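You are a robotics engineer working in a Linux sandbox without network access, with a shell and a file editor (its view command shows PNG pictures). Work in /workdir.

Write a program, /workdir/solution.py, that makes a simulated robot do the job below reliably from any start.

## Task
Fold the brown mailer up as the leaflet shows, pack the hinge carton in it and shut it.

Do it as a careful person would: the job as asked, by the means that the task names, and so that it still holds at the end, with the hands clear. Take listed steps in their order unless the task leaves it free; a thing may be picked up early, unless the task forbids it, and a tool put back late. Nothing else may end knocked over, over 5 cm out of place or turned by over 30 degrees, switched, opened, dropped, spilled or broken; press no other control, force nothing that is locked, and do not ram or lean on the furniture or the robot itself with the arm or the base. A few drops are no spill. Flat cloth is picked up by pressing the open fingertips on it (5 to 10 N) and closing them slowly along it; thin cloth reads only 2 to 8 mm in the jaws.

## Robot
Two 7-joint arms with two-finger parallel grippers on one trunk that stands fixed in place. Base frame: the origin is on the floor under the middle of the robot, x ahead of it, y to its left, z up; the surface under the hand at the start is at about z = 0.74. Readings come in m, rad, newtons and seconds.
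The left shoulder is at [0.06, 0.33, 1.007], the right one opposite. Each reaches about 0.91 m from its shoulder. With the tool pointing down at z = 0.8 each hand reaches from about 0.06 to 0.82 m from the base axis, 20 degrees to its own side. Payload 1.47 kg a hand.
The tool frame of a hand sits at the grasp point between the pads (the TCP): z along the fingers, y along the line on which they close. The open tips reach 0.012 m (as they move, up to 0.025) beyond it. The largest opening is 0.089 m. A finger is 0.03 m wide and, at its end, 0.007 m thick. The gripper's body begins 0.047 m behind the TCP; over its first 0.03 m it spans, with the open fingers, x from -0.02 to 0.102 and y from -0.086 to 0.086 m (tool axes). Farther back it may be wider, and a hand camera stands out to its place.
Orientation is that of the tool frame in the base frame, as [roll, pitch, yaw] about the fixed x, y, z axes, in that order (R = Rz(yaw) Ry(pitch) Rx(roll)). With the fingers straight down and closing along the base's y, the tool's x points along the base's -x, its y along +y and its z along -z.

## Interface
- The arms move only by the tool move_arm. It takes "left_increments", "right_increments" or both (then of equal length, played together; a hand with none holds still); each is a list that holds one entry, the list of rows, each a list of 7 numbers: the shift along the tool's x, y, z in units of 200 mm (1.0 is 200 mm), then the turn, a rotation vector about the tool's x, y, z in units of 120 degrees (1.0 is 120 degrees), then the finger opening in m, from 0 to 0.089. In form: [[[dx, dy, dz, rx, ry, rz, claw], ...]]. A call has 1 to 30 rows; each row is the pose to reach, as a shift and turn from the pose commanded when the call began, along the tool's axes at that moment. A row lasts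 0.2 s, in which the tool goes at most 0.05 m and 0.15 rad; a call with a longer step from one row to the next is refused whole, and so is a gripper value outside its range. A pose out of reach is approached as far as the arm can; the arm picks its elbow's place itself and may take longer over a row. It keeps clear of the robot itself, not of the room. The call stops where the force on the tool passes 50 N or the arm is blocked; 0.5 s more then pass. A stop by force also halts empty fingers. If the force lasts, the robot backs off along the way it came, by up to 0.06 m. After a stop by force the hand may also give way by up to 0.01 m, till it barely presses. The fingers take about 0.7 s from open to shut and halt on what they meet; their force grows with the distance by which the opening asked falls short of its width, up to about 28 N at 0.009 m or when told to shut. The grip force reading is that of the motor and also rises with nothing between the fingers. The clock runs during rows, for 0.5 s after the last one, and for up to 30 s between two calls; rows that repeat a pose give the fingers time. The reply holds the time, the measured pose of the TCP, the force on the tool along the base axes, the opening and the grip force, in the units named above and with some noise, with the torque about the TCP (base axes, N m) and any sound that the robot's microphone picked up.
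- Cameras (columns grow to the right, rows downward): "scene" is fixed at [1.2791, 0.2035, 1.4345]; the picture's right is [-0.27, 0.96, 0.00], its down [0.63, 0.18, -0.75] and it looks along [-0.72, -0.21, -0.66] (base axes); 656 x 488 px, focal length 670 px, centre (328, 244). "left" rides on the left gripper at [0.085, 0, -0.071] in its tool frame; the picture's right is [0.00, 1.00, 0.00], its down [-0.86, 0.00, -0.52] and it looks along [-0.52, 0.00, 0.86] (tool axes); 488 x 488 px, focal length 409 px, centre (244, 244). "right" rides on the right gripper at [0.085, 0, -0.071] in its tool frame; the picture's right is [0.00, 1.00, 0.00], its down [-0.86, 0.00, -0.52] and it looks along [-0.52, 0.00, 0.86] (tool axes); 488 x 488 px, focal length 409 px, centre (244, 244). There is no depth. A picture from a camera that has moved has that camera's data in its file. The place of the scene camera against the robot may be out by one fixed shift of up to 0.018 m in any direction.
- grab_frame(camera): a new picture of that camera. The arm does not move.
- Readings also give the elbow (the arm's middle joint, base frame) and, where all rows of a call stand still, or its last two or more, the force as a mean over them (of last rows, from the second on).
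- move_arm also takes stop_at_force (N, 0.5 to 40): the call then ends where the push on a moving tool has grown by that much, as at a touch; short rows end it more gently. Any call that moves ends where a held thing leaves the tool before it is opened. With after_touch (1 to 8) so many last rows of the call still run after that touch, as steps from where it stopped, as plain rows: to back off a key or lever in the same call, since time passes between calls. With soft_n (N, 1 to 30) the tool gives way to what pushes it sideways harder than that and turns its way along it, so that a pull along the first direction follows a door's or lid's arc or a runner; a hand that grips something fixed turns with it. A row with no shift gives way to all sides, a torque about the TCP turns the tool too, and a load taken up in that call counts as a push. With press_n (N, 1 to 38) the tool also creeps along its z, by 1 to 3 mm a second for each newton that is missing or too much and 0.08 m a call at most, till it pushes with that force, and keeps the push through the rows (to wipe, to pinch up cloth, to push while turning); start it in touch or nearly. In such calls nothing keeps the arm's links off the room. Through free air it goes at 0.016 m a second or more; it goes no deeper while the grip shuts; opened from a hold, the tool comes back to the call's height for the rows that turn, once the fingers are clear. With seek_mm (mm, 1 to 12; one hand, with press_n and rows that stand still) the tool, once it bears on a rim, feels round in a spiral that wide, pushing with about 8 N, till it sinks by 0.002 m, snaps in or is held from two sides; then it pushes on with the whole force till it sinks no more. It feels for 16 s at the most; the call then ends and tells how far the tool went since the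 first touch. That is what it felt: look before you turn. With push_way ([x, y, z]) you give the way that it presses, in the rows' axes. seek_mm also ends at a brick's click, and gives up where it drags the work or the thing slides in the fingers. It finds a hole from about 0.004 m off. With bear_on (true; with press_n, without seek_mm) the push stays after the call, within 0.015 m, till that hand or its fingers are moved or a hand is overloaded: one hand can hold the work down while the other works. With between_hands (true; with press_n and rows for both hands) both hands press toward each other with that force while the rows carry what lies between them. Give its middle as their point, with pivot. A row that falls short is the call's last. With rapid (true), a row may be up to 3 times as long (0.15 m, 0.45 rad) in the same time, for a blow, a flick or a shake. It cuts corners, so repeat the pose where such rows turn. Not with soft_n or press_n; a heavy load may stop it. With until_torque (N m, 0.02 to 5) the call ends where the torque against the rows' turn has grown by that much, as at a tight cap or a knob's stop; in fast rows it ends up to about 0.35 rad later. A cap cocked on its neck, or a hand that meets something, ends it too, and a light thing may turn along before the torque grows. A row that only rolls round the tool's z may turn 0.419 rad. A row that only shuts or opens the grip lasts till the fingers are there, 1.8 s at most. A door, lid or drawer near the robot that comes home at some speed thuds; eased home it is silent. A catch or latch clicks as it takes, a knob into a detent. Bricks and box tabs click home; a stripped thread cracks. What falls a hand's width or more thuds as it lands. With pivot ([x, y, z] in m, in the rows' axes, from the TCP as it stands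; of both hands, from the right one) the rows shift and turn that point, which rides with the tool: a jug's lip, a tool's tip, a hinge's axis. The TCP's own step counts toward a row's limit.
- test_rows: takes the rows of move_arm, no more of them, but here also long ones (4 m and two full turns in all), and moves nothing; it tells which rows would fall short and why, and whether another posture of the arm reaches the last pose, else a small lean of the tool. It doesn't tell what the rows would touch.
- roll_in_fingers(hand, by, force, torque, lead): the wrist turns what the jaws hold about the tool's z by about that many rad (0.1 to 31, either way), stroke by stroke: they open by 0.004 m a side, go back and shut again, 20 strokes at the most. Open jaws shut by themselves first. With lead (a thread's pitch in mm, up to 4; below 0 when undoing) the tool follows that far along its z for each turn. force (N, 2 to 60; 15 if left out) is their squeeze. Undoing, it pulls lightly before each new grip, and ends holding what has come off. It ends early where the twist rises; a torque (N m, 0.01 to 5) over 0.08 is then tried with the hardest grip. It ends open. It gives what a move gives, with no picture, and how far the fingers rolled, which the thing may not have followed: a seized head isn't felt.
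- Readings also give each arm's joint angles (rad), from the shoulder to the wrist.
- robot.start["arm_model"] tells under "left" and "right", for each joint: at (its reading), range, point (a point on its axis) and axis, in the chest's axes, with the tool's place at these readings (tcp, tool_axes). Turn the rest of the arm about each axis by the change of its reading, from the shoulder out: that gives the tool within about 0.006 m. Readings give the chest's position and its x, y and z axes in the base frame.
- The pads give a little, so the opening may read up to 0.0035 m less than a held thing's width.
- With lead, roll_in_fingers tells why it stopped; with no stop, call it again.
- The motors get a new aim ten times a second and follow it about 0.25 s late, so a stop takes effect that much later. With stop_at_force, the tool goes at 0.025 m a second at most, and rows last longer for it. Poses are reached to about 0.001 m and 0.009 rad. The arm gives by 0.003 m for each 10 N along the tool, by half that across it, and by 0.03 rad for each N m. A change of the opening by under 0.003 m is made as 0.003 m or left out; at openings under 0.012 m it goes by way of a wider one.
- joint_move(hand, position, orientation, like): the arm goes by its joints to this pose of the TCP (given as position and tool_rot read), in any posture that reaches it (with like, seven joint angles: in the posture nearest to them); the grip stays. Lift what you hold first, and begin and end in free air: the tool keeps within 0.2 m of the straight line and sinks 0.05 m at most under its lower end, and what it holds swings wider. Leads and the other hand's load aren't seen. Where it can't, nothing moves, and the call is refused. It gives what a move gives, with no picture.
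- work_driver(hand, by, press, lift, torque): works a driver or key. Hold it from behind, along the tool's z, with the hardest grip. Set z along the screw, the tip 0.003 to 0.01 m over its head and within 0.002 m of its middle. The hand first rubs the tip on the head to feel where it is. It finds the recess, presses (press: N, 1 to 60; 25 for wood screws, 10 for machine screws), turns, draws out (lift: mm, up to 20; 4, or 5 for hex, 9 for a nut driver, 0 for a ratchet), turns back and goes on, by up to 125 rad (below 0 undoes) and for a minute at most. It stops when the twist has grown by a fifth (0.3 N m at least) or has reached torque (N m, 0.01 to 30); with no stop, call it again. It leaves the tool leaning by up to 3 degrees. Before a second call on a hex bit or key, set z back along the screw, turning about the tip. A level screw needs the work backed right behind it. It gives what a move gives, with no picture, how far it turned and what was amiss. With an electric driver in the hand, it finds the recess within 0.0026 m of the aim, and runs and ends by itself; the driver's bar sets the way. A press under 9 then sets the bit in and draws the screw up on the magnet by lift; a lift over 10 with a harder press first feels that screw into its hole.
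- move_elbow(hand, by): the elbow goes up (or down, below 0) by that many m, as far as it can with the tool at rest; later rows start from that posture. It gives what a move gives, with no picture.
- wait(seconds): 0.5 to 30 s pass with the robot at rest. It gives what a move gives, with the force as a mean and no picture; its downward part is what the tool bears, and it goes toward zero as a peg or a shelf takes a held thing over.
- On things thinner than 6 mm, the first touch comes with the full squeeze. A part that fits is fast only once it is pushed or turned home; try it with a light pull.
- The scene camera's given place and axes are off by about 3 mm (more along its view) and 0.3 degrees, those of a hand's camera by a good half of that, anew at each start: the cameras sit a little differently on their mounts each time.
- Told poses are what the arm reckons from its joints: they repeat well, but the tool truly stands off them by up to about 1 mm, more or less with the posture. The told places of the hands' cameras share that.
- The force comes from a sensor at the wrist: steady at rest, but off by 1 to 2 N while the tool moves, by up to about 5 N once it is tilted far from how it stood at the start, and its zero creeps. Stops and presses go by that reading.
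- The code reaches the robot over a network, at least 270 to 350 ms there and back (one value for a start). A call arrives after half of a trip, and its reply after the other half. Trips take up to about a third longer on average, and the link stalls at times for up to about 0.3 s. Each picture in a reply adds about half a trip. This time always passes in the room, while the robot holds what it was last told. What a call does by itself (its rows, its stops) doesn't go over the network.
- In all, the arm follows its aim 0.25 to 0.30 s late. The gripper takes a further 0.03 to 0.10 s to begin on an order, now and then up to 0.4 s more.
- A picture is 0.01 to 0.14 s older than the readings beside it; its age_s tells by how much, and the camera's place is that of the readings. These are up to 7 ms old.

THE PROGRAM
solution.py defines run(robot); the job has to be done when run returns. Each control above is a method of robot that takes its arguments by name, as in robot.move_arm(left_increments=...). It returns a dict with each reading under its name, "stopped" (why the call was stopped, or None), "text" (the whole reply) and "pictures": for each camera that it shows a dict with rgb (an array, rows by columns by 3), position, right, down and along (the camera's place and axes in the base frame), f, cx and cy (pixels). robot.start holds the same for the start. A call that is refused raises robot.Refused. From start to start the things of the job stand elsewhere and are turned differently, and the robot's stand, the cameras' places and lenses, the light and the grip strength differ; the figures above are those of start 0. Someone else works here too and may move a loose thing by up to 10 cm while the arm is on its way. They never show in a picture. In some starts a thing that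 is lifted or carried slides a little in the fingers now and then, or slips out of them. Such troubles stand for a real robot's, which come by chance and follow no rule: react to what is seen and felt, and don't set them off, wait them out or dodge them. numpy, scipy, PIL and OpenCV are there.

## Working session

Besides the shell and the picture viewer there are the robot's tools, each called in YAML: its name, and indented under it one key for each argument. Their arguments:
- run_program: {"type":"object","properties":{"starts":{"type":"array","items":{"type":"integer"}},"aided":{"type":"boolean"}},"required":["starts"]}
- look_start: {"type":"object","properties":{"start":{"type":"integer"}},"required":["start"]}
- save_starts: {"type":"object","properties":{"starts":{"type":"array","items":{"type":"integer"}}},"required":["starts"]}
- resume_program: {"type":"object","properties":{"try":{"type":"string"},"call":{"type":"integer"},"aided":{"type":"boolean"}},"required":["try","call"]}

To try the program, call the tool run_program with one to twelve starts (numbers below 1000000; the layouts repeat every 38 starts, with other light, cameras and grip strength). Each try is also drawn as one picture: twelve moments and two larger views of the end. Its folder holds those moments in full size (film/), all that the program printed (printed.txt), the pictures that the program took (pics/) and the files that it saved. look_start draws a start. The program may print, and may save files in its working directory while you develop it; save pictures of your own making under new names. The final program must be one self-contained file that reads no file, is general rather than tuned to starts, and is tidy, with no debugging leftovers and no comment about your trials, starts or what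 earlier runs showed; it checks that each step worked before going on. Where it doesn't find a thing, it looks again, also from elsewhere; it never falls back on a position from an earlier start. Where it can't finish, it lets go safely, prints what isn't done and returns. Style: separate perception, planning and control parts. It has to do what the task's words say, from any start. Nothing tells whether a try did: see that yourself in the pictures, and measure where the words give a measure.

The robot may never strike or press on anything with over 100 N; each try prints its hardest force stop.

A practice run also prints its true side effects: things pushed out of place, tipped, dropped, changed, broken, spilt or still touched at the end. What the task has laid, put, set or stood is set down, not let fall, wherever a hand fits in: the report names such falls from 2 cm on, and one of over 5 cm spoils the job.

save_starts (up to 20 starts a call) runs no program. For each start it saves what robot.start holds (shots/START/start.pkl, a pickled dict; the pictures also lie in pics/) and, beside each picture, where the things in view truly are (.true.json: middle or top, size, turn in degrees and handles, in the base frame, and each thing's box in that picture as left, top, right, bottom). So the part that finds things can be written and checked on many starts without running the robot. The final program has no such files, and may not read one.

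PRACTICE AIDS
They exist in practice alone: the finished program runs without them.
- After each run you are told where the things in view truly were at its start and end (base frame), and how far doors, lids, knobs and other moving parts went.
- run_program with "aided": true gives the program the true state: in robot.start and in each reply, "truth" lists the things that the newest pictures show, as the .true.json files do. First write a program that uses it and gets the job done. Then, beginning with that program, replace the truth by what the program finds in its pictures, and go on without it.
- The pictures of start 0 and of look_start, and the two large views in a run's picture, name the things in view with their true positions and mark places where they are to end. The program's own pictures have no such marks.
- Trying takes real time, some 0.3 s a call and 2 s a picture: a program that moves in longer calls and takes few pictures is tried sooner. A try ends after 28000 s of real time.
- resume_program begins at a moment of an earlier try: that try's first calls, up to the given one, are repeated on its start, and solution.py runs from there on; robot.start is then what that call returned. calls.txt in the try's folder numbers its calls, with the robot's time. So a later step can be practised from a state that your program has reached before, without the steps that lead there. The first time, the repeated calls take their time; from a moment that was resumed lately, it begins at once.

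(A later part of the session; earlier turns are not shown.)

```bash
cd /workdir && cat dev/aid.py dev/e18.py dev/fake.py dev/ed.py dev/lg.py dev/p8.py dev/v1.py mk.sh final.sh; ls runs | tail -30
```

```text
# ---------------- practice helpers
import pickle, json, time, traceback
np.set_printoptions(precision=1,suppress=True,linewidth=200)
TN={'front wall':'front','back wall':'back','lid':'lid','tuck flap':'tuck'}
for e_,w_ in ((1,'left'),(-1,'right')):
    for a_,b_ in (('front ear','front ear'),('back ear','back ear'),('outer wall','outer'),('wall top','top'),('inner wall','inner'),('lid wing','wing')): TN[w_+' '+a_]=(b_,e_)
def short(n): return n if isinstance(n,str) else ''.join(w[0] for w in n[0].split())+('+' if n[1]>0 else '-')
def show(m): return '(%.1f %.1f %.1f) '%(m.x,m.y,m.yaw)+' '.join('%s=%.0f'%(short(k),v) for k,v in m.angles.items() if abs(v)>2.5)
def from_truth(things,old=None):
    T={t['name'].replace('brown mailer ',''):t for t in things}
    m=old.copy() if old else Mailer(0,0,0)
    for k,t in T.items():
        if k in TN: m.angles[TN[k]]=t['now']
    m.tilt=None
    if 'brown mailer' in T:
        t=T['brown mailer']; m.x,m.y,m.yaw=t['centre'][0]*1000,t['centre'][1]*1000,wrap(t['yaw']+180); m.tilt=t['tilt']
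    m.T=T
    return m
def true_things(T):
    l=T.get('mailer leaflet',{'centre':[0.65,-0.154,0.873],'yaw':180}); c=T.get('hinge carton')
    out={'leaflet':leaflet_at(l['centre'][0]*1e3,l['centre'][1]*1e3+95,wrap(l['yaw'],180))}
    if c: out['carton']=Block(shift(np.array(c['centre'])*1e3)@turn(Z,c['yaw']),CARTON)
    return out
def first_truth(n):
    th=[]
    for c in ('scene','left','right'):
        d=json.load(open(f'/workdir/shots/{n%38}/pics/000_{c}.true.json')); th+=d if isinstance(d,list) else d.get('things',d)
    return th
class LoudEyes(Eyes):
    """the real eyes; logs them against the truth, if there is any, and keeps the pictures"""
    k=0; tag=''; true=None
    def views(s,names=CAMERAS):
        a=s.arms; a.truths=[]; a.pics={}; V=Eyes.views(s,names); pics={}
        for c,p in a.pics.items():
            p=dict(p); p['rgb']=cv2.imencode('.jpg',p['rgb'],[1,97,cv2.IMWRITE_JPEG_SAMPLING_FACTOR,0x111111])[1]; pics[c]=p
        s.rec=dict(pics=pics,truth=a.truths,tag=s.tag,bodies={h:a.body(h) for h in HANDS},tools={h:a.tool(h) for h in HANDS},joints={h:a.joints(h) for h in HANDS},openings={h:a.opening(h) for h in HANDS},errors=s.errors,doubts=s.doubts,leaflet=s.leaflet_state)
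        s.k+=1; s.dump(); s.true=from_truth(a.truths,s.true); s.things=getattr(s,'things',{})|(true_things(s.true.T) if 'hinge carton' in s.true.T else {}); return V
    def dump(s,**info): pickle.dump(s.rec|info,open('look%02d.pkl'%(s.k-1),'wb'))
    def diff(s,m):
        t=s.true; d=apply(inverse(t.frame),m.frame[:3,3]); return 'err %.1f %.1f %.1f'%(d[0],d[1],wrap(m.yaw-t.yaw)) if t.x else ''
    def refined(s,*a):
        r=Eyes.refined(s,*a); s.last='%.0f/%.2f/%.1f'%r[1:]; return r
    def calibrate(s,b,V):
        m=Eyes.calibrate(s,b,V); print('  calibrated',len(V),s.diff(m),s.errors,show(m)); return m
    def blank(s,V,near=None):
        m=Eyes.blank(s,V,near); print('  blank%d'%(s.k-1),m and s.diff(m),s.last); return m
    def mailer(s,V,e,changed,held):
        s.dump(expected=(e.x,e.y,e.yaw,e.angles),changed=list(changed),held=held); m=Eyes.mailer(s,V,e,changed,held); t=s.true
        if not m: print('  see%d NONE'%(s.k-1),s.last); return m
        print('  see%d t=%.0f'%(s.k-1,s.arms.reply['clock']),s.diff(m),s.last,' '.join('%s=%.0f'%(short(k),v)+('(%.0f)'%t.angles[k] if t.x else '') for k,v in m.angles.items() if k in changed or abs(v-e.angles[k])>4 or (t.x and abs(v-t.angles[k])>6)),'(%.0f %.0f %.0f)'%(m.x,m.y,m.yaw),'TILT %s'%t.tilt if t.tilt else ''); return m
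    def carton(s,V,m):
        s.dump(carton=(m.x,m.y,m.yaw,m.angles)); c=Eyes.carton(s,V,m); t=s.things.get('carton'); f=lambda c:c and (c.frame[:3,3],round(heading(c.frame[:3,0])))
        print('  carton%d'%(s.k-1),f(c),'true',f(t)); return c
class LoudArms(Arms):
    job=None; loud=False
    def picture(s,c):
        r=s.call(s.robot.grab_frame,camera=c); s.truths+=r.get('truth',[]); s.pics[c]=r['pictures'][c]
        if 'heard' in r: print('   HEARD in picture',r['heard'])
        return s.pics[c]
    def st(s,h):
        m=s.job.mailer; I=inverse(m.frame); T=s.tool(h); g=s.opening(h); txt=s.reply['text']; extra=''
        if 'heard' in s.reply: extra+=' HEARD '+str(s.reply['heard'])
        for w in ('short',):
            if w in txt: extra+=' ['+txt[max(0,txt.find(w)-40):txt.find(w)+40].replace('\n',' ')+']'
        return '%s%s F%s g%.1f'%(h[0],apply(I@T,(0,0,finger_reach(g))),I[:3,:3]@s.force(h),g)+('/%.0fN'%s.reply[h+'_finger_force'] if 5<g<50 else '')+(' STOP '+s.reply['stopped'][:80] if s.reply['stopped'] else '')+extra
    def play(s,h,rows,**o):
        k=s.kinematics[h]; tr=k.follow(s.joints(h),[f for f,_ in thinned([s.told[h]]+rows)])
        r=Arms.play(s,h,rows,**o)
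        if tr is not None and not r and s.job.mailer:
            dv=np.linalg.norm(k.forward(tr[-1])[1][3]-k.forward(s.joints(h))[1][3]); g=s.job.planner.room(s.body(h),('carton',))
            if dv>25 or g<12: print('   ELBOW off %.0f room %.0f'%(dv,g),h,np.round(10*tr[-1]),np.round(10*s.joints(h)))
        if s.job.mailer and (s.loud or r or 'short' in s.reply['text'] or 'heard' in s.reply):
            d=''
            if 'truth' in s.reply:
                a=s.now(); ch={k:v for k,v in a.angles.items() if abs(v-s.last.get(k,0))>1.5}; s.last|=ch
                d='box %s %.0f t%s '%(apply(inverse(s.job.mailer.frame),a.frame[:3,3])[:2],wrap(a.yaw-s.job.mailer.yaw),a.tilt)+' '.join('%s=%.0f'%(short(k),v) for k,v in ch.items())
            print('   %.0f'%s.reply['clock'],s.st(h),d)
        return r
    last={}
    seen=None
    def now(s):
        s.seen=from_truth(s.reply.get('truth',[]),s.seen or s.job.mailer); return s.seen
def chunks(job,hand,stops,n):
    for a in range(0,len(stops),n): job.stroke(hand,stops[a:a+n])
_rated=rated
def rated(options,rate):
    import sys
    r=_rated(options,rate); f=sys._getframe(1)
    if f.f_code.co_name=='best' and r[0]<0.9: print('   (%s rates %.2f)'%(f.f_back.f_code.co_name,r[0]))
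    return r
def go(job,first=0,last=99):
    for k,(name,step,done) in enumerate(job.steps()):
        if first<=k<=last:
            keep(job,k); job.eyes.tag='%d %s'%(k,name); print('--',k,name,'t=%.0f'%job.arms.reply['clock']); job.carry_out(name,step,done)
def practice(robot,state=None):
    """for resumed runs give the state file written by the earlier try"""
    arms=LoudArms(robot) if state is None else None
    if state:
        d=pickle.load(open(state,'rb')); robot.start['arm_model']=d['model']; arms=LoudArms(robot)
    job=Job(arms,LoudEyes(arms)); arms.job=job
    if state:
        arms.told=d['told']; job.mailer=Mailer(*d['mailer']); job.holds=d['holds']; job.latched=d['latched']; job.pressed=d['pressed']; job.planner.things={k:Block(*v) for k,v in d['things'].items()}
        job.eyes.errors,job.eyes.doubts,job.eyes.leaflet_state=d['eyes']
    else: job.survey()
    return job
def keep(job,k):
    m=job.mailer; e=job.eyes
    pickle.dump(dict(model=job.arms.robot.start['arm_model'],told=job.arms.told,mailer=(m.x,m.y,m.yaw,m.angles),holds=job.holds,latched=job.latched,pressed=job.pressed,things={k:(v.frame,2*v.half) for k,v in job.planner.things.items()},eyes=(e.errors,e.doubts,e.leaflet_state),clock=job.arms.reply['clock']),open('state%02d.pkl'%k,'wb'))
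def run(robot):
    import contextlib
    with open('log.txt','w',buffering=1) as f, contextlib.redirect_stdout(f):
        j=practice(robot); j.arms.loud=True
        try: go(j); end='DONE '+show(j.mailer)
        except Trouble as e: end='GAVE UP %s'%e
        j.clear_off()
    print(end,[l.strip()[:110] for l in open('log.txt') if l.startswith('Trouble')])
"""offline dry run: a robot that goes exactly where it is told; the mailer does what is expected"""
import sys,glob; sys.path.insert(0,'/workdir')
exec(''.join(open(f).read() for f in sorted(glob.glob('/workdir/src/[a-y]_*.py'))+['/workdir/dev/aid.py']))
class FakeRobot:
    Refused=KeyboardInterrupt
    def __init__(s,n):
        s.start=pickle.load(open('/workdir/shots/%d/start.pkl'%n,'rb')); s.n=n
        s.k={h:Kinematics(s.start,h) for h in HANDS}; s.q={h:np.array(s.start[h+'_joint angles']) for h in HANDS}
        s.T={h:s.k[h].forward(s.q[h])[0] for h in HANDS}; s.g={h:88. for h in HANDS}; s.t=0; s.bad=[]; s.jumps=0; s.job=None
    def reply(s):
        r=dict(clock=s.t,stopped=None,text='',heard='click')
        for h in HANDS:
            names={f.name for f in traceback.extract_stack()}
            r[h+'_position']=s.T[h][:3,3]/1e3; r[h+'_tool_rot']=Rotation.from_matrix(s.T[h][:3,:3]).as_euler('xyz'); r[h+'_joint angles']=s.q[h]
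            r[h+'_opening']=max(s.g[h],50 if 'grip_carton' in names or s.job.holds.get(h)=='carton' else 9 if 'pinch_side' in names else 2.5)/1e3
            r[h+'_contact_force']=np.array([0,0,20.*(s.job.holds.get(h)=='press')])
        return r
    def move_arm(s,**k):
        for h in HANDS:
            if h+'_increments' in k:
                T0=s.T[h]; rows=k[h+'_increments'][0]
                for r in rows:
                    s.T[h]=T0@pose(Rotation.from_rotvec(np.radians(120*np.array(r[3:6]))).as_matrix(),200*np.array(r[:3])); s.g[h]=r[6]*1e3
                    s.q[h],e=s.k[h].solve(s.T[h],s.q[h])
                    if e>1: s.bad.append((h,round(e),[f.name for f in traceback.extract_stack()][-6:-3]))
        s.t+=0.2*len(rows)+0.9; return s.reply()
    def joint_move(s,hand,position,orientation,like):
        s.T[hand]=pose(Rotation.from_euler('xyz',orientation).as_matrix(),np.array(position)*1e3); s.q[hand]=np.array(like); s.t+=2.2; s.jumps+=1; return s.reply()
class FakeEyes:
    def __init__(s,n): s.m=from_truth(first_truth(n)); s.c=true_things(s.m.T)['carton']
    def views(s,names=CAMERAS): return list(names)
    def leaflet(s,V): return true_things(s.m.T)['leaflet']
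    def blank(s,V,near=None): return s.m
    def calibrate(s,b,V): return b
    def mailer(s,V,e,*a): return e.copy()
    def carton(s,V,m): return s.c
LOG=[]
def rated(options,rate):
    r=_rated(options,rate); f=sys._getframe(1)
    if f.f_code.co_name=='best' and r[0]<0.65: LOG.append('%s:%.2f'%(f.f_back.f_code.co_name,r[0]))
    return r
def fake(n):
    r=FakeRobot(n); a=Arms(r); e=FakeEyes(n); j=Job(a,e); r.job=j
    j.feel_edge=lambda hand,stop_at,way,reach,force:(j.stroke(hand,[stop_at(reach)]),(reach,force/1.8))[1]; a.bear=lambda *x:None
    j.feel_height=lambda hand,stop_at,level:(j.stroke(hand,[stop_at(level)]),level)[1]
    P=j.planner; drag,put,dc=P.drag,j.put_in,j.drag_carton
    def d2(c,m):
        h,st=drag(c,m); d=st[1][0][:3,3]-st[0][0][:3,3]; e.next=Block(shift(0.9*d)@c.frame,CARTON)
        LOG.append('drag %s lean %.0f %s'%(h[0],np.degrees(np.arccos(-st[0][0][2,2])),d[:2].round())); return h,st
    def b2(c): dc(c); e.c=e.next
    def p2(*x): put(*x); e.c=carton_at(j.mailer.x,j.mailer.y,j.mailer.yaw,3)
    P.drag,j.put_in,j.drag_carton=d2,p2,b2
    LOG.clear(); j.survey(); print('survey t=%.0f'%r.t,LOG,r.bad,end=' '); return j,r
def dry(n):
    j,r=fake(n); out=[]; t=time.time(); last=None
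    for k,(name,step,done) in enumerate(j.steps()):
        LOG.clear()
        try:
            step()
            if not done(): raise Trouble("not done")
        except Trouble as e: out.append('%d FAILS %s %s'%(k,e,LOG)); break
        p=(round(j.mailer.x),round(j.mailer.y),round(j.mailer.yaw))
        if LOG or r.bad or p!=last: out.append('%d%s%s%s'%(k,p if p!=last else '',LOG or '',r.bad[:1] or '')); r.bad=[]; last=p
    print(n,'t=%.0f jumps %d cpu %.0f'%(r.t,r.jumps,time.time()-t),' '.join(out),flush=True)
if __name__=='__main__':
    for n in sys.argv[1:]: dry(int(n))
def sub(p,old,new):
    s=open(p).read(); assert old in s,(p,old); open(p,'w').write(s.replace(old,new))
def between(p,a,b,new):
    s=open(p).read(); i=s.index(a); j=s.index(b,i) if b else len(s); open(p,'w').write(s[:i]+new+s[j:])
"""short account of runs: repeated steps, troubles, poor looks"""
import sys,re,glob
for f in sorted(glob.glob('/workdir/runs/%s*/log.txt'%sys.argv[1])):
    out=[]; step=''; worst=0
    for l in open(f):
        l=l.strip()
        if l.startswith('--'): step=l.split()[1]
        m=re.match(r'see\d+ t=\d+ err (\S+) (\S+) (\S+) (\d+)/(\S+)/(\S+) (.*)',l); bad=False
        if m:
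            bad=max(abs(float(m[1])),abs(float(m[2])))>2.6 or abs(float(m[3]))>1 or float(m[5])<.66 or 'TILT' in l
            bad|=any(abs(int(a)-int(b))>7 for n,a,b in re.findall(r'(\S+)=(-?\d+)\((-?\d+)\)',l) if n[:2] not in('t+','t-','i+','i-'))
        if bad or 'NONE' in l or 'None' in l or l.startswith('Trouble') or 'STOP' in l and 'left the tool' not in l and 'grown' not in l and 'touch' not in l or 'ELBOW' in l or 'thud' in l or 'short' in l: out.append('[%s] %s'%(step,l[:130]))
    print(f.split('/')[-2],'clicks',open(f).read().count('click')); print('\n'.join('   '+o for o in out[:int(sys.argv[2]) if len(sys.argv)>2 else 12]))
"""top views of the table"""
exec(open('/workdir/dev/lk.py').read())
ims=[]
for n in map(int,sys.argv[1:]):
    s=pickle.load(open('shots/%d/start.pkl'%n,'rb')); a=Arms(type('R',(),{'start':s}))
    V=[View(c,s['pictures'][c],a) for c in CAMERAS]; e=Eyes(a); e.leaflet(V); b=e.calibrate(e.blank(V),V); e.leaflet(V); foot=e.leaflet_state[1]
    xs=np.arange(900,200,-3.); ys=foot+np.arange(520,-20,-3.)
    G=np.dstack(np.broadcast_arrays(xs[:,None],ys,TABLE)); im=np.zeros((*G.shape[:2],3))
    for v in (V[0],V[1]):
        P=apply(inverse(v.frame(e.errors)),G); c=v.sample(v.colour,P); k=np.isfinite(v.sample(v.tints['brown'],P)); im[k]=c[k]
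    im=im.astype(np.uint8); im[:,int((520-400)/3)]=(255,0,0); im[int((900-400)/3)]=(255,0,0); im[:,-1]=0; cv2.putText(im,str(n),(3,14),0,.5,(255,0,255),2); ims.append(im)
save([ims[k:k+8] for k in range(0,len(ims),8)])
exec(open('/workdir/dev/lk.py').read())
from PIL import Image
run=sys.argv[1]; ims=[]
for k in sys.argv[2:]:
    d=load('/workdir/runs/%s/look%02d.pkl'%(run,int(k))); row=[]
    for c in ('scene','left','right'):
        im=d['pics'][c]['rgb'].copy(); cv2.putText(im,'%s %s %s'%(k,c,d['tag']),(5,15),0,0.5,(255,0,255),1); row.append(im)
    ims.append(np.hstack(row))
im=np.vstack(ims); Image.fromarray(im).resize((int(im.shape[1]*.8),int(im.shape[0]*.8)),Image.LANCZOS).save('/workdir/pics/m.png')
#!/bin/sh
cd /workdir; cat src/[a-y]_*.py dev/aid.py dev/$1.py > solution.py; python -c "import solution"
#!/bin/sh
cd /workdir; cat src/[a-z]_*.py > solution.py; python -c "import solution"
032_start24
033_start24
034_start24
035_start24
036_start24
037_start24
038_start24
039_start24
040_start24
041_start24
042_start24
043_start0
043_start11
043_start15
044_start0
044_start31
045_start0
045_start1
045_start11
045_start15
045_start18
045_start31
045_start33
045_start9
046_start11
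046_start12
046_start2
046_start22
046_start3
046_start9
```

```bash
cd /workdir && cat dev/lk.py; grep -n -A60 -- "-- 9 " runs/046_start3/log.txt | cut -c1-200 | head -100
```

```text
import sys; sys.path.insert(0,'/workdir')
_n=__name__; __name__='lk'
exec(open('/workdir/dev/fake.py').read())
def load(f):
    d=pickle.load(open(f,'rb'))
    for p in d['pics'].values(): p['rgb']=cv2.imdecode(p['rgb'],1)
    return d
def looks(run): return sorted(glob.glob('/workdir/runs/%s/look*.pkl'%run),key=lambda f:int(re.findall(r'\d+',f)[-1]))
class Rec:
    def __init__(s,d): s.d=d
    def body(s,h): return s.d['bodies'][h]
def views_of(d,cams=('scene','left','right')): return [View(c,d['pics'][c],Rec(d)) for c in cams]
NAMES=list(PANELS)
E0={c:np.zeros(6) for c in ('scene','left','right')}
def draw(fig,state,view,errors,reach=2.0,zoom=1):
    im=view.colour.astype(np.uint8).copy(); im[np.isnan(view.tints['brown'])]//=2; im[np.isnan(view.tints['brown']),2]+=60
    im=cv2.resize(im,None,fx=zoom,fy=zoom,interpolation=cv2.INTER_CUBIC)
    e=Edges(fig,state,view,errors,reach)
    for p,b,k,c,s in zip(e.points,e.bare,e.known,e.contrast,e.support):
        px=(view.centre+view.focal*p[:2]/p[2]+.5)*zoom-.5
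        col=(128,128,128) if not k else ((0,255,0) if c>.5 else (255,255,0) if s>.5 else (255,0,0)) if b else ((0,255,255) if s>.5 else (255,0,255))
        cv2.circle(im,tuple((px*16).round().astype(int)),20,col,-1,cv2.LINE_AA,4)
    return im
def save(rows,scale=1):
    from PIL import Image
    rows=[np.hstack(r) for r in rows]; w=max(r.shape[1] for r in rows)
    im=np.vstack([np.pad(r,((0,0),(0,w-r.shape[1]),(0,0))) for r in rows]); Image.fromarray(im).resize((int(im.shape[1]*scale),int(im.shape[0]*scale)),Image.LANCZOS).save('/workdir/pics/m.png')
120:-- 9 right inner wall t=358
121-   362 l[-177.6  -59.3  258.4] F[ 0.5  0.2 -0.2] g0.0 box [-0.1  1. ] 0 t1 
122-   370 l[-82.5  -2.6  41.6] F[-0.4 -5.  15.7] g0.0 box [-0.1  1. ] 0 t0 back=89 be-=92
123-   371 l[-82.3  -2.2  41.4] F[ 0.5 -2.5 17.9] g0.0 box [-0.1  1. ] 0 t0 
124-   372 l[-82.3  -2.1  41.4] F[ 0.  -1.  17.4] g0.0 box [-0.1  1. ] 0 t0 fe-=90
125-   375 r[ 39.7  51.8 135.8] F[-0.4  0.6 -0.1] g20.0/0N box [-2.1 -0. ] 0 t12 back=92 fe-=95 be-=102
126-   377 r[ 41.3  51.7 148.6] F[-0.3  0.8  0. ] g88.0 box [-2.1 -0. ] 0 t13 
127-  see18 NONE 416/0.24/1.6
128-  see19 NONE 492/0.33/1.4
129-Trouble with the right inner wall: the mailer is not to be seen
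130-   408 l[-85.3  -1.1 157.9] F[0.2 0.3 0.4] g0.0 box [-1.1 -2. ] -1 t0 front=72 back=64 fe-=87 be-=89
131-   416 l[-364.6  -79.9  359.8] F[0.3 0.6 0.4] g88.4 box [-1.1 -2. ] -1 t0 
132-  see20 t=423 err 0.6 -1.6 -0.3 3204/0.81/0.7 front=73(91) back=61(93) fe-=88(98) (476 15 -91) 
133-   426 r[179.4 -52.2 259.2] F[-0.5  0.8  0.3] g43.6/0N box [-0.6  1.6] 0 t0 o+=39
134-  see21 t=428 err 0.4 -1.3 -0.2 2291/0.84/0.8  (477 16 -91) 
135-   432 r[30.3 60.1 66.8] F[-0.3  0.7  0.4] g43.6/0N box [-0.6  1.6] 0 t0 
136-   434 r[23.4 60.7 19.1] F[-0.4  0.8  0.7] g43.6/0N box [-0.6  1.6] 0 t0 
137-   437 r[23.8 51.6 18.4] F[-0.3  0.4  0.8] g2.8 box [-0.5  0.6] 0 t0 front=90 back=61
138-   438 l[-176.2  -60.6  258.1] F[0.6 0.2 0.1] g0.0 box [-0.5  0.6] 0 t0 
139-   445 l[-83.1  -1.7  41. ] F[-0.2 -3.2 14.4] g0.0 box [-0.5  0.6] 0 t0 back=88 be-=91
140-   446 l[-82.7  -1.2  40.7] F[-0.5 -1.4 17.8] g0.0 box [-0.5  0.6] 0 t0 
141-   447 l[-82.4  -0.7  40.4] F[ 0.3 -1.2 19.1] g0.0 box [-0.5  0.6] 0 t0 
142-   449 r[ 40.7  51.7 136.1] F[-0.4  0.7  0.1] g20.0/0N box [-18.2 -13.8] 4 t0 front=72 back=64 o+=35 be-=89
143-   451 r[ 41.7  52.  149. ] F[-0.6  0.5  0.3] g88.0 box [-18.2 -13.8] 4 t0 
144-  see22 t=453 err -0.3 -0.7 -0.0 1910/0.84/0.9 front=72(72) back=61(64) (462 34 -87) 
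145-   457 r[193.8 -55.3 258.9] F[-0.2  0.9  0.3] g0.0 box [0.3 0.7] 0 t0 
146-   466 r[81.  24.7 88.8] F[-0.3  1.1 -0.2] g0.0 box [-95.   56.7] -37 t41 back=61 fe+=67 be+=79 o+=29 t+=10 o-=40
147-   472 r[70.4 12.5 25.6] F[-0.1  0.8  0.4] g46.4/0N box [-96.   55.8] -37 t42 
148-   474 r[68.1 12.8  6.5] F[-0.2  0.7  0.3] g43.2/0N box [-94.   55.7] -37 t44 fe+=69 be+=77 o+=24
149-   476 r[74.4 13.2  6.6] F[-0.4  0.7  0.4] g32.4/0N box [-94.   55.7] -37 t44 
150-   477 r[76.8 12.9  6.3] F[-0.2  1.   0.1] g26.4/0N box [-94.   55.7] -37 t44 
151-   478 r[79.4 12.8  6. ] F[-0.5  0.7  0.2] g21.2/0N box [-94.   55.7] -37 t44 
152-   480 r[81.6 13.   6.1] F[-0.3  1.   0.2] g17.2/0N box [-94.   55.7] -37 t44 
153-   482 r[83.8 13.   6.2] F[-0.6  0.7  0.1] g13.2/0N box [-94.   55.7] -37 t44 
154-   483 r[85.3 12.8  6.3] F[-0.5  0.8  0.2] g8.8/0N box [-94.   56.7] -37 t44 
155-   484 r[85.3 12.6  6.8] F[-0.6  0.7  0.2] g0.0 box [-94.   56.7] -37 t44 
156-Trouble with the right inner wall: the double wall has not come together
157-   486 l[-66.3  15.7 148.8] F[ 0.2 -0.  -0.7] g0.0 HEARD thud box [81.9 48.6] 14 t11 
158-   489 r[ 86.   12.4 128.6] F[-0.6  0.8  0.4] g50.4 box [169.6  42. ] 33 t0 
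159-   496 l[-348.3  -44.1  358.6] F[0.3 0.5 0. ] g87.6 box [169.6  42. ] 33 t0 
160-   501 r[411.3 -83.7 359.1] F[-0.4  0.7  0.5] g88.4 box [169.6  42. ] 33 t0 
161-  see23 NONE 153/0.06/2.8
162-  see24 NONE 91/0.03/4.7
163-  see25 NONE 31/0.02/4.8
```

```bash
cd /workdir && for s in 11 12; do echo == $s; sed -n '/^-- 11 /,/^-- 13 /p' runs/046_start$s/log.txt | cut -c1-190; done; grep -n click runs/046_start11/log.txt | cut -c1-200
```

```text
== 11
-- 11 right tab t=528
   531 r[84.7 10.2 68. ] F[-0.3 -0.6  0.1] g0.0 box [-0.5 -0.2] 0 t0 back=87 i+=99
   533 r[83.5 10.3 55.1] F[ 3.  -2.8 11.7] g0.0 box [-0.5 -0.2] 0 t0 t+=89 i+=90
   535 r[ 85.4  10.2 130.3] F[-0.1 -0.3  0.5] g0.0 box [-0.5 -0.2] 0 t0 
   536 r[ 85.5  10.1 141.7] F[-0.2 -0.4  0.1] g88.0 box [-0.5 -0.2] 0 t0 
  see21 t=539 err 0.4 -0.4 0.0 1197/0.83/1.0 lid=8(0) o+=89(89) t-=80(71) i-=100(109) (481 235 -105) 
   543 r[188.1 -10.9 257.7] F[-0.3 -0.5  0.2] g35.9/0N box [-0.4  0.4] -0 t0 
   547 r[71.9 13.4  5.4] F[ 0.2 -0.7  0. ] g35.9/0N box [-0.4  0.4] -0 t0 
   549 r[73.8 13.1  6. ] F[-0.  -0.6 -0.1] g31.9/0N box [-0.4  0.4] -0 t0 
   550 r[76.6 13.2  6. ] F[-0.  -0.7  0.1] g26.0/0N box [-0.4  0.4] -0 t0 
   552 r[79.3 13.1  6. ] F[ 0.  -0.5  0.1] g20.8/0N box [-0.4  0.4] -0 t0 
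   554 r[81.1 13.3  5.8] F[-0.  -0.3 -0.1] g17.2/0N box [-0.4  0.4] -0 t0 
   555 r[83.5 13.3  6.6] F[-0.4 -0.4  0.2] g13.2/0N box [-0.4  0.4] -0 t0 
   557 r[85.  13.1  6.3] F[-0.3  0.   0.1] g9.7/2N box [-0.1 -0.5] -0 t0 
   559 r[85.  13.2  6.3] F[-0.1 -0.2  0.2] g9.2/27N box [-0.4  0.4] -0 t0 
   561 l[-84.7  13.4 130.7] F[0.2 0.1 0.4] g59.6 box [-0.1 -0.5] -0 t0 i-=107
   564 r[84.7 10.2 67.3] F[-0.3 -0.6  0.1] g0.0 box [-0.1 -0.5] -0 t0 
   567 r[83.5 10.4 55.3] F[ 3.2 -3.2 10.9] g0.0 box [-0.1 -0.5] -0 t0 
   568 r[ 85.6  10.  130.1] F[-0.3 -0.8  0.3] g0.0 box [-0.1 -0.5] -0 t0 
   570 l[-84.4  13.5 138.6] F[ 0.2 -0.   0.1] g87.6 box [-0.1 -0.5] -0 t0 
   574 r[ 85.3  10.2 141.7] F[-0.4 -0.6  0.1] g88.0 box [-0.1 -0.5] -0 t0 
  see22 t=576 err 0.8 1.0 -0.0 2576/0.85/0.8 lid=8(0) o+=91(89) t-=80(73) i-=100(106) (482 234 -105) 
   580 r[186.8 -11.9 257.8] F[-0.3 -0.4  0. ] g36.3/0N box [-0.8 -1. ] 0 t0 
  see23 t=583 err 2.1 0.9 -0.1 1733/0.86/0.9 lid=8(0) t-=80(73) i-=100(106) (481 233 -105) 
   587 r[71.9 13.3  6.8] F[-0.2 -0.5  0. ] g36.3/0N box [-1.8 -1.2] 0 t0 
   589 r[73.4 13.2  6.7] F[-0.4 -0.7  0.1] g32.3/0N box [-1.8 -1.2] 0 t0 
   590 r[77.1 12.9  7.1] F[-0.5 -0.8 -0.1] g26.5/0N box [-2.1 -0.3] 0 t0 
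   592 r[79.9 12.8  5.9] F[-0.3 -0.7  0.2] g21.2/0N box [-2.1 -0.3] 0 t0 
   593 r[81.2 13.2  6.4] F[-0.2 -0.7 -0.1] g17.2/0N box [-2.1 -0.3] 0 t0 
   595 r[83.5 12.6  6.7] F[-0.3 -0.5 -0.1] g13.2/0N box [-2.1 -0.3] 0 t0 
   596 r[85.4 12.5  6.4] F[-0.3 -0.7 -0.1] g9.2/2N box [ 0.1 -0.7] 0 t0 
   598 r[85.4 12.5  6.4] F[-0.4 -0.6 -0.2] g9.2/27N box [ 0.1 -0.7] 0 t0 
   601 r[85.1 10.2 67.8] F[-0.2 -0.8 -0.1] g0.0 box [ 0.1 -0.7] 0 t0 
   604 r[83.4 10.3 55.5] F[ 3.  -2.9 10.8] g0.0 box [ 0.1 -0.7] 0 t0 
   605 r[ 86.    9.9 129.8] F[-0.2 -1.1 -0.6] g0.0 box [ 0.1 -0.7] 0 t0 
   607 r[ 85.7   9.8 142.2] F[-0.1 -0.7  0.2] g88.0 box [ 0.1 -0.7] 0 t0 
  see24 t=610 err 0.4 1.0 -0.1 2616/0.86/0.8 lid=7(0) o+=88(89) t-=80(73) (482 233 -105) 
-- 12 left tab t=610
   613 l[-157.9 -104.4  258. ] F[0.1 0.2 0.2] g35.7/0N box [-0.4 -1. ] 0 t0 
  see25 t=616 err -0.8 0.3 -0.1 1808/0.90/0.8 lid=7(0) t-=80(73) (482 235 -105) 
   620 l[-72.2  13.9   6.7] F[-0.2  0.6  0.3] g35.7/0N box [ 0.6 -0.7] 0 t0 
   622 l[-73.6  13.4   5.9] F[-0.1  0.1  0.2] g31.5/0N box [ 1.5 -0.5] 0 t0 
   623 l[-77.3  13.6   5.6] F[0.  0.2 0.1] g25.6/0N box [ 2.7 -1.2] 0 t0 
   624 l[-78.9  13.4   6.8] F[-0.   0.1  0.4] g20.8/0N box [ 2.7 -1.2] 0 t0 
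   626 l[-81.6  13.1   6.7] F[0.2 0.4 0.3] g16.8/0N box [ 2.7 -1.2] 0 t0 
   627 l[-83.1  12.8   7. ] F[0.1 0.4 0.1] g12.8/0N box [ 1.8 -1.4] 0 t0 t-=74
   628 l[-85.5  13.1   6.2] F[-0.1  0.2  0.4] g10.5/0N box [-1.6 -0.3] 0 t0 t-=76 i-=104
   635 l[-85.5  13.1   6.2] F[-0.1  0.3  0.4] g9.2/14N box [-0.7 -0. ] 0 t0 
   638 l[-85.4   9.7  68. ] F[-0.   0.1  0.4] g0.0 box [-1.6 -0.3] 0 t0 
   640 l[-85.4  11.2  55.6] F[ 0.4 -5.4 16.6] g0.0 HEARD click box [-1.6 -0.3] 0 t0 front=89 back=89 t-=90 i-=90
   642 l[-85.8   9.5 129.1] F[ 0.1  0.2 -0.1] g0.0 box [-1.6 -0.3] 0 t0 
   643 l[-85.2  10.1 141.7] F[0.2 0.4 0. ] g88.4 box [-1.6 -0.3] 0 t0 
  see26 t=646 err 0.9 1.0 0.1 2511/0.86/0.8 back=83(89) lid=9(0) o-=90(89) (483 234 -105) 
-- 13 tuck t=646
== 12
-- 11 right tab t=481
   484 r[84.9 10.4 68.8] F[-0.1  0.2  0. ] g0.0 box [-0.2  0.2] 0 t0 t+=77 i+=102
   486 r[83.3 10.5 56. ] F[ 3.9 -2.8 12.9] g0.0 HEARD click box [-0.2  0.2] 0 t0 t+=80 i+=99
   488 r[ 85.4  10.9 130.2] F[ 0.2  0.3 -0.4] g0.0 box [-0.2  0.2] 0 t0 back=87 t+=82 i+=97
   490 r[ 85.1  11.  142.3] F[ 0.   0.  -0.1] g87.9 box [-0.2  0.2] 0 t0 
  see20 t=492 err -1.1 0.3 0.2 1383/0.87/1.1 o+=89(90) t+=91(82) i+=88(97) (482 188 -105) 
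-- 12 left tab t=492
   497 l[-84.9  10.1  67.7] F[ 0.3 -0.5 -0.7] g0.0 box [ 1.1 -0.3] -0 t0 i-=103
   500 l[-85.2  10.9  55.2] F[ 1.1 -5.3 14.3] g0.0 HEARD click box [ 1.1 -0.3] -0 t0 back=89 t-=88 i-=91
   501 l[-85.    9.8 129.8] F[ 0.5 -0.5 -0.7] g0.0 box [ 0.2 -0.5] -0 t0 
   503 l[-84.9  10.1 141.7] F[ 0.4 -0.4 -0.8] g87.9 box [ 0.2 -0.5] -0 t0 
  see21 t=507 err 0.5 -0.3 0.1 2467/0.84/0.8 lid=8(-0) t+=91(82) i+=88(97) o-=91(89) (481 188 -105) 
-- 13 tuck t=507
173:   521 l[-79.3  12.7   6.6] F[-0.9  0.1  0.2] g22.1/2N STOP stopped in row 1 (left hand): the held thing left the tool; the commanded pose i HEARD click box [-0.3 -1.1] 0 t0 back=85 t-=70 i-=96
228:   640 l[-85.4  11.2  55.6] F[ 0.4 -5.4 16.6] g0.0 HEARD click box [-1.6 -0.3] 0 t0 front=89 back=89 t-=90 i-=90
```

```bash
cd /workdir && OMP_NUM_THREADS=1 python dev/p8.py 0 1 2 3 4 5 6 7 8 9 10 11 12 13 14 15 16 17 18 19 20 21 22 23; python -c "
from PIL import Image; print(Image.open('pics/m.png').size)"
```

```text
(1440, 702)
```

View /workdir/pics/m.png

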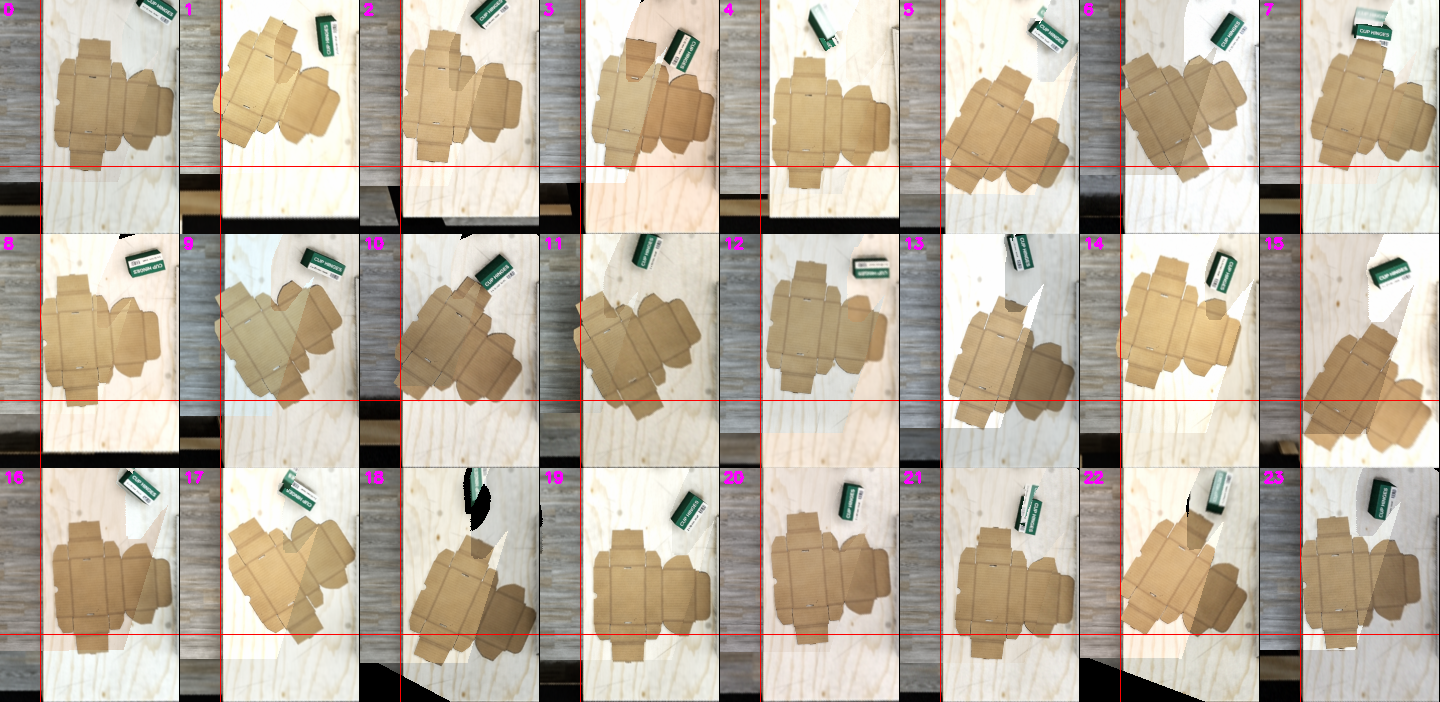

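```bash
cd /workdir && sed -n '/^-- 9 /,/^-- 11 /p' runs/046_start11/log.txt | cut -c1-220; cat shots/3/pics/000_scene.true.json | head -c 2500
```

```text
-- 9 right inner wall t=428
   432 l[-156.6 -103.6  258. ] F[-0.1 -0.4  0. ] g0.0 box [-1.   0.1] -0 t0 
   440 l[-86.2  -1.6  42.1] F[-0.6 -7.  19.1] g0.0 box [-0.1  0.3] -0 t0 back=88 fe-=86 be-=87
   441 l[-86.2  -1.5  42. ] F[-1.1  0.4 15.8] g0.0 box [-0.1  0.3] -0 t0 
   442 l[-86.6  -1.5  42. ] F[-1.2 -4.  21.3] g0.0 box [-0.1  0.3] -0 t0 
   445 r[ 40.2  50.9 135.8] F[-0.3 -0.7  0.1] g19.9/0N box [-0.1  0.3] -0 t0 
   447 r[ 41.7  50.9 148.6] F[-0.4 -0.5 -0.1] g88.0 box [-0.1  0.3] -0 t0 
  see19 t=450 err -0.3 0.2 -0.1 1731/0.84/1.0 front=90(90) back=88(88) (480 235 -105) 
   454 r[187.1 -12.1 257.8] F[-0.2 -0.3  0. ] g0.0 box [ 0.3 -0.2] 0 t0 
   463 r[80.6 25.1 89.1] F[ 0.7 -0.4  0.2] g0.0 box [0.  0.8] 0 t0 be+=90 o+=90 t+=18 i+=3
   470 r[70.3 12.9 26.8] F[-1.5  0.   1.4] g47.7/1N box [0.  0.8] 0 t0 t+=99 i+=26 fe-=85 be-=85
   473 r[68.7 13.2  5.8] F[ 0.6 -0.4  0.7] g43.7/2N STOP stopped in row 5 (right hand): the held thing left the tool; the commanded pose  box [0.  0.8] 0 t0 i+=40
   474 r[68.4 13.8  5.9] F[ 1.2 -0.9  0.4] g43.7/2N box [0.  0.8] 0 t0 
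   475 r[73.6 13.5  6.2] F[-0.9 -0.2 -0.1] g31.3/2N box [-0.9  0.5] 0 t1 i+=57 fe-=87 be-=87
   477 r[76.3 13.1  7.1] F[-0.5 -0.4  0. ] g26.9/0N STOP stopped in row 1 (right hand): the held thing left the tool; the commanded pose  box [-1.2  1.5] 0 t0 o+=88 t+=83 i+=79
   478 r[76.3 13.1  7.1] F[-0.3 -0.4 -0.1] g26.9/1N box [-1.2  1.5] 0 t0 back=86
   480 r[79.  12.7  5.9] F[-0.1 -0.7 -0.1] g21.2/0N STOP stopped in row 1 (right hand): the held thing left the tool; the commanded pose  box [-3.4  1.9] 0 t0 front=87 t+=71 i+=104 be-=90
   481 r[79.  12.8  5.9] F[-0.3 -0.7 -0.1] g21.2/0N box [-3.1  1. ] 0 t0 
   482 r[81.1 13.1  6. ] F[-0.6 -0.8 -0.1] g17.2/0N box [-3.1  1. ] 0 t0 i+=102
   483 r[83.8 13.   6.3] F[ 0.2 -0.5  0. ] g12.4/6N box [-0.2  1.7] 0 t0 i+=107 be-=85
   485 r[85.  13.1  6.6] F[-0.8 -0.6  0. ] g9.7/0N box [-0.2  1.7] 0 t0 t+=79 i+=101
   487 r[85.2 13.   6.4] F[-0.3 -0.8  0.1] g9.2/27N box [-0.2  1.7] 0 t0 
-- 10 left inner wall t=487
   489 l[-87.3   4.3 176.2] F[ 0.1  0.1 -0.2] g0.0 box [-0.2  1.7] 0 t0 back=82
   491 l[-87.2   6.  187.9] F[0.1 0.2 0.2] g87.6 box [-0.2  1.7] 0 t0 
  see20 t=493 err 0.5 0.2 -0.0 1550/0.79/1.1 front=88(86) back=81(82) (482 234 -105) 
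   498 l[-156.5 -105.8  257.9] F[ 0.2 -0.   0.3] g0.0 box [-0.5 -0.2] 0 t0 
   506 l[-81.7  25.1  89.2] F[-0.9  0.2  0.3] g0.0 box [-0.3 -1.1] 0 t0 fe-=90 be-=90 o-=90 t-=13 i-=7
   512 l[-70.5  13.   27.2] F[0.5 0.3 2.3] g48.1/0N box [-0.5 -0.2] 0 t0 front=85 be-=93 t-=88 i-=39
   514 l[-68.1  13.1   6.5] F[-0.1  0.2  1.5] g44.3/1N box [-0.5 -0.2] 0 t0 be-=90 i-=48
   516 l[-74.2  12.9   6.5] F[-1.1  0.2  0.3] g31.9/3N STOP stopped in row 1 (left hand): the held thing left the tool; the commanded pose i box [-0.3 -1.1] 0 t0 o+=90 t-=90 i-=65
   517 l[-74.1  13.    6.5] F[-1.1  0.1  0.2] g31.9/2N box [-0.3 -1.1] 0 t0 
   518 l[-77.   12.9   6.6] F[-1.5  0.3  0.2] g26.0/5N box [-0.3 -1.1] 0 t1 o-=88 t-=79 i-=83
   521 l[-79.3  12.7   6.6] F[-0.9  0.1  0.2] g22.1/2N STOP stopped in row 1 (left hand): the held thing left the tool; the commanded pose i HEARD click box [-0.3 -1.1] 0 t0 back=85 t-=70 i-=96
   522 l[-79.2  12.8   6.6] F[-0.4 -0.   0. ] g22.1/2N box [-0.5 -0.2] 0 t0 
   523 l[-81.7  13.6   6.1] F[-1.7 -0.6  0.4] g15.5/1N box [-0.5 -0.2] 0 t0 t-=72 i-=101
   524 l[-83.   13.3   6.2] F[-0.4 -0.3  0.2] g14.7/6N box [-0.5 -0.2] 0 t0 front=87 i-=103
   526 l[-85.2  13.1   6.5] F[-0.4 -0.2  0.3] g9.7/7N box [-0.5 -0.2] 0 t0 o-=90 i-=110
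   528 l[-85.2  13.1   6.3] F[-0.1 -0.   0.2] g9.2/28N box [-0.5 -0.2] 0 t0 
-- 11 right tab t=528
{"time_s": 0.0, "things": [{"name": "brown mailer", "centre": [0.59, -0.043, 0.741], "size": [0.176, 0.103, 0.003], "yaw": 170.0, "tilt": 0, "foot_top_z": [0.74, 0.743], "box": [257, 279, 400, 381]}, {"name": "hinge carton", "centre": [0.761, -0.188, 0.753], "size": [0.1, 0.05, 0.026], "yaw": 154.0, "tilt": 0, "foot_top_z": [0.74, 0.766], "box": [113, 326, 207, 396]}, {"name": "brown mailer inside", "top": [0.59, -0.047, 0.743], "size": [0.132, 0.076], "yaw": 170.0}, {"name": "brown mailer right lid wing", "centre": [0.47, -0.178, 0.741], "handles": [[0.453, -0.186, 0.741]], "moves": "turns", "axis": [0.17, 0.99, 0.0], "pivot": [0.489, -0.179, 0.741], "now": 0.0, "shut_open": [90.0, 0.0], "box": [266, 238, 313, 269]}, {"name": "mailer leaflet", "centre": [0.543, -0.396, 0.873], "size": [0.42, 0.193, 0.265], "yaw": 179.0, "tilt": 0, "foot_top_z": [0.74, 1.005], "box": [0, 31, 278, 332]}, {"name": "brown mailer right front ear", "centre": [0.498, 0.05, 0.741], "handles": [[0.48, 0.049, 0.741]], "moves": "turns", "axis": [0.17, 0.99, 0.0], "pivot": [0.52, 0.048, 0.741], "now": -0.0, "shut_open": [90.0, 0.0], "box": [400, 295, 437, 325]}, {"name": "brown mailer right back ear", "centre": [0.472, -0.099, 0.741], "handles": [[0.455, -0.093, 0.741]], "moves": "turns", "axis": [0.17, 0.99, 0.0], "pivot": [0.493, -0.105, 0.741], "now": 0.0, "shut_open": [90.0, 0.0], "box": [316, 257, 357, 280]}, {"name": "brown mailer tuck flap", "centre": [0.552, -0.264, 0.741], "handles": [[0.549, -0.278, 0.741]], "moves": "turns", "axis": [-0.99, 0.17, 0.0], "pivot": [0.556, -0.242, 0.741], "now": -0.0, "shut_open": [90.0, 0.0], "box": [176, 239, 260, 291]}, {"name": "brown mailer lid", "centre":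 [0.564, -0.194, 0.741], "moves": "turns", "axis": [-0.99, 0.17, 0.0], "pivot": [0.573, -0.144, 0.741], "now": -0.0, "shut_open": [90.0, 0.0], "box": [186, 245, 310, 322]}, {"name": "brown mailer right inner wall", "centre": [0.422, -0.014, 0.741], "handles": [[0.405, -0.011, 0.741]], "moves": "turns", "axis": [0.17, 0.99, 0.0], "pivot": [0.446, -0.018, 0.741], "now": 0.0, "shut_open": [90.0, 0.0], "box": [368, 248, 438, 289]}, {"name": "brown mailer right wall top", "centre": [0.449, -0.019, 0.741], "moves": "turns", "axis": [0.17, 0.99, 0.0], "pivot": [0.453, -0.019, 0.741], "now": -0.0, "shut_open": [90.0, 0.0], "box": [365, 262, 421, 290]}, {"name": "brown mailer right outer wall", "centre": [0.478, -0.024, 0.741], "moves": "turns", "axis": [0.17, 0.99, 0.0], "pivot": [0.503, -0.028,
```

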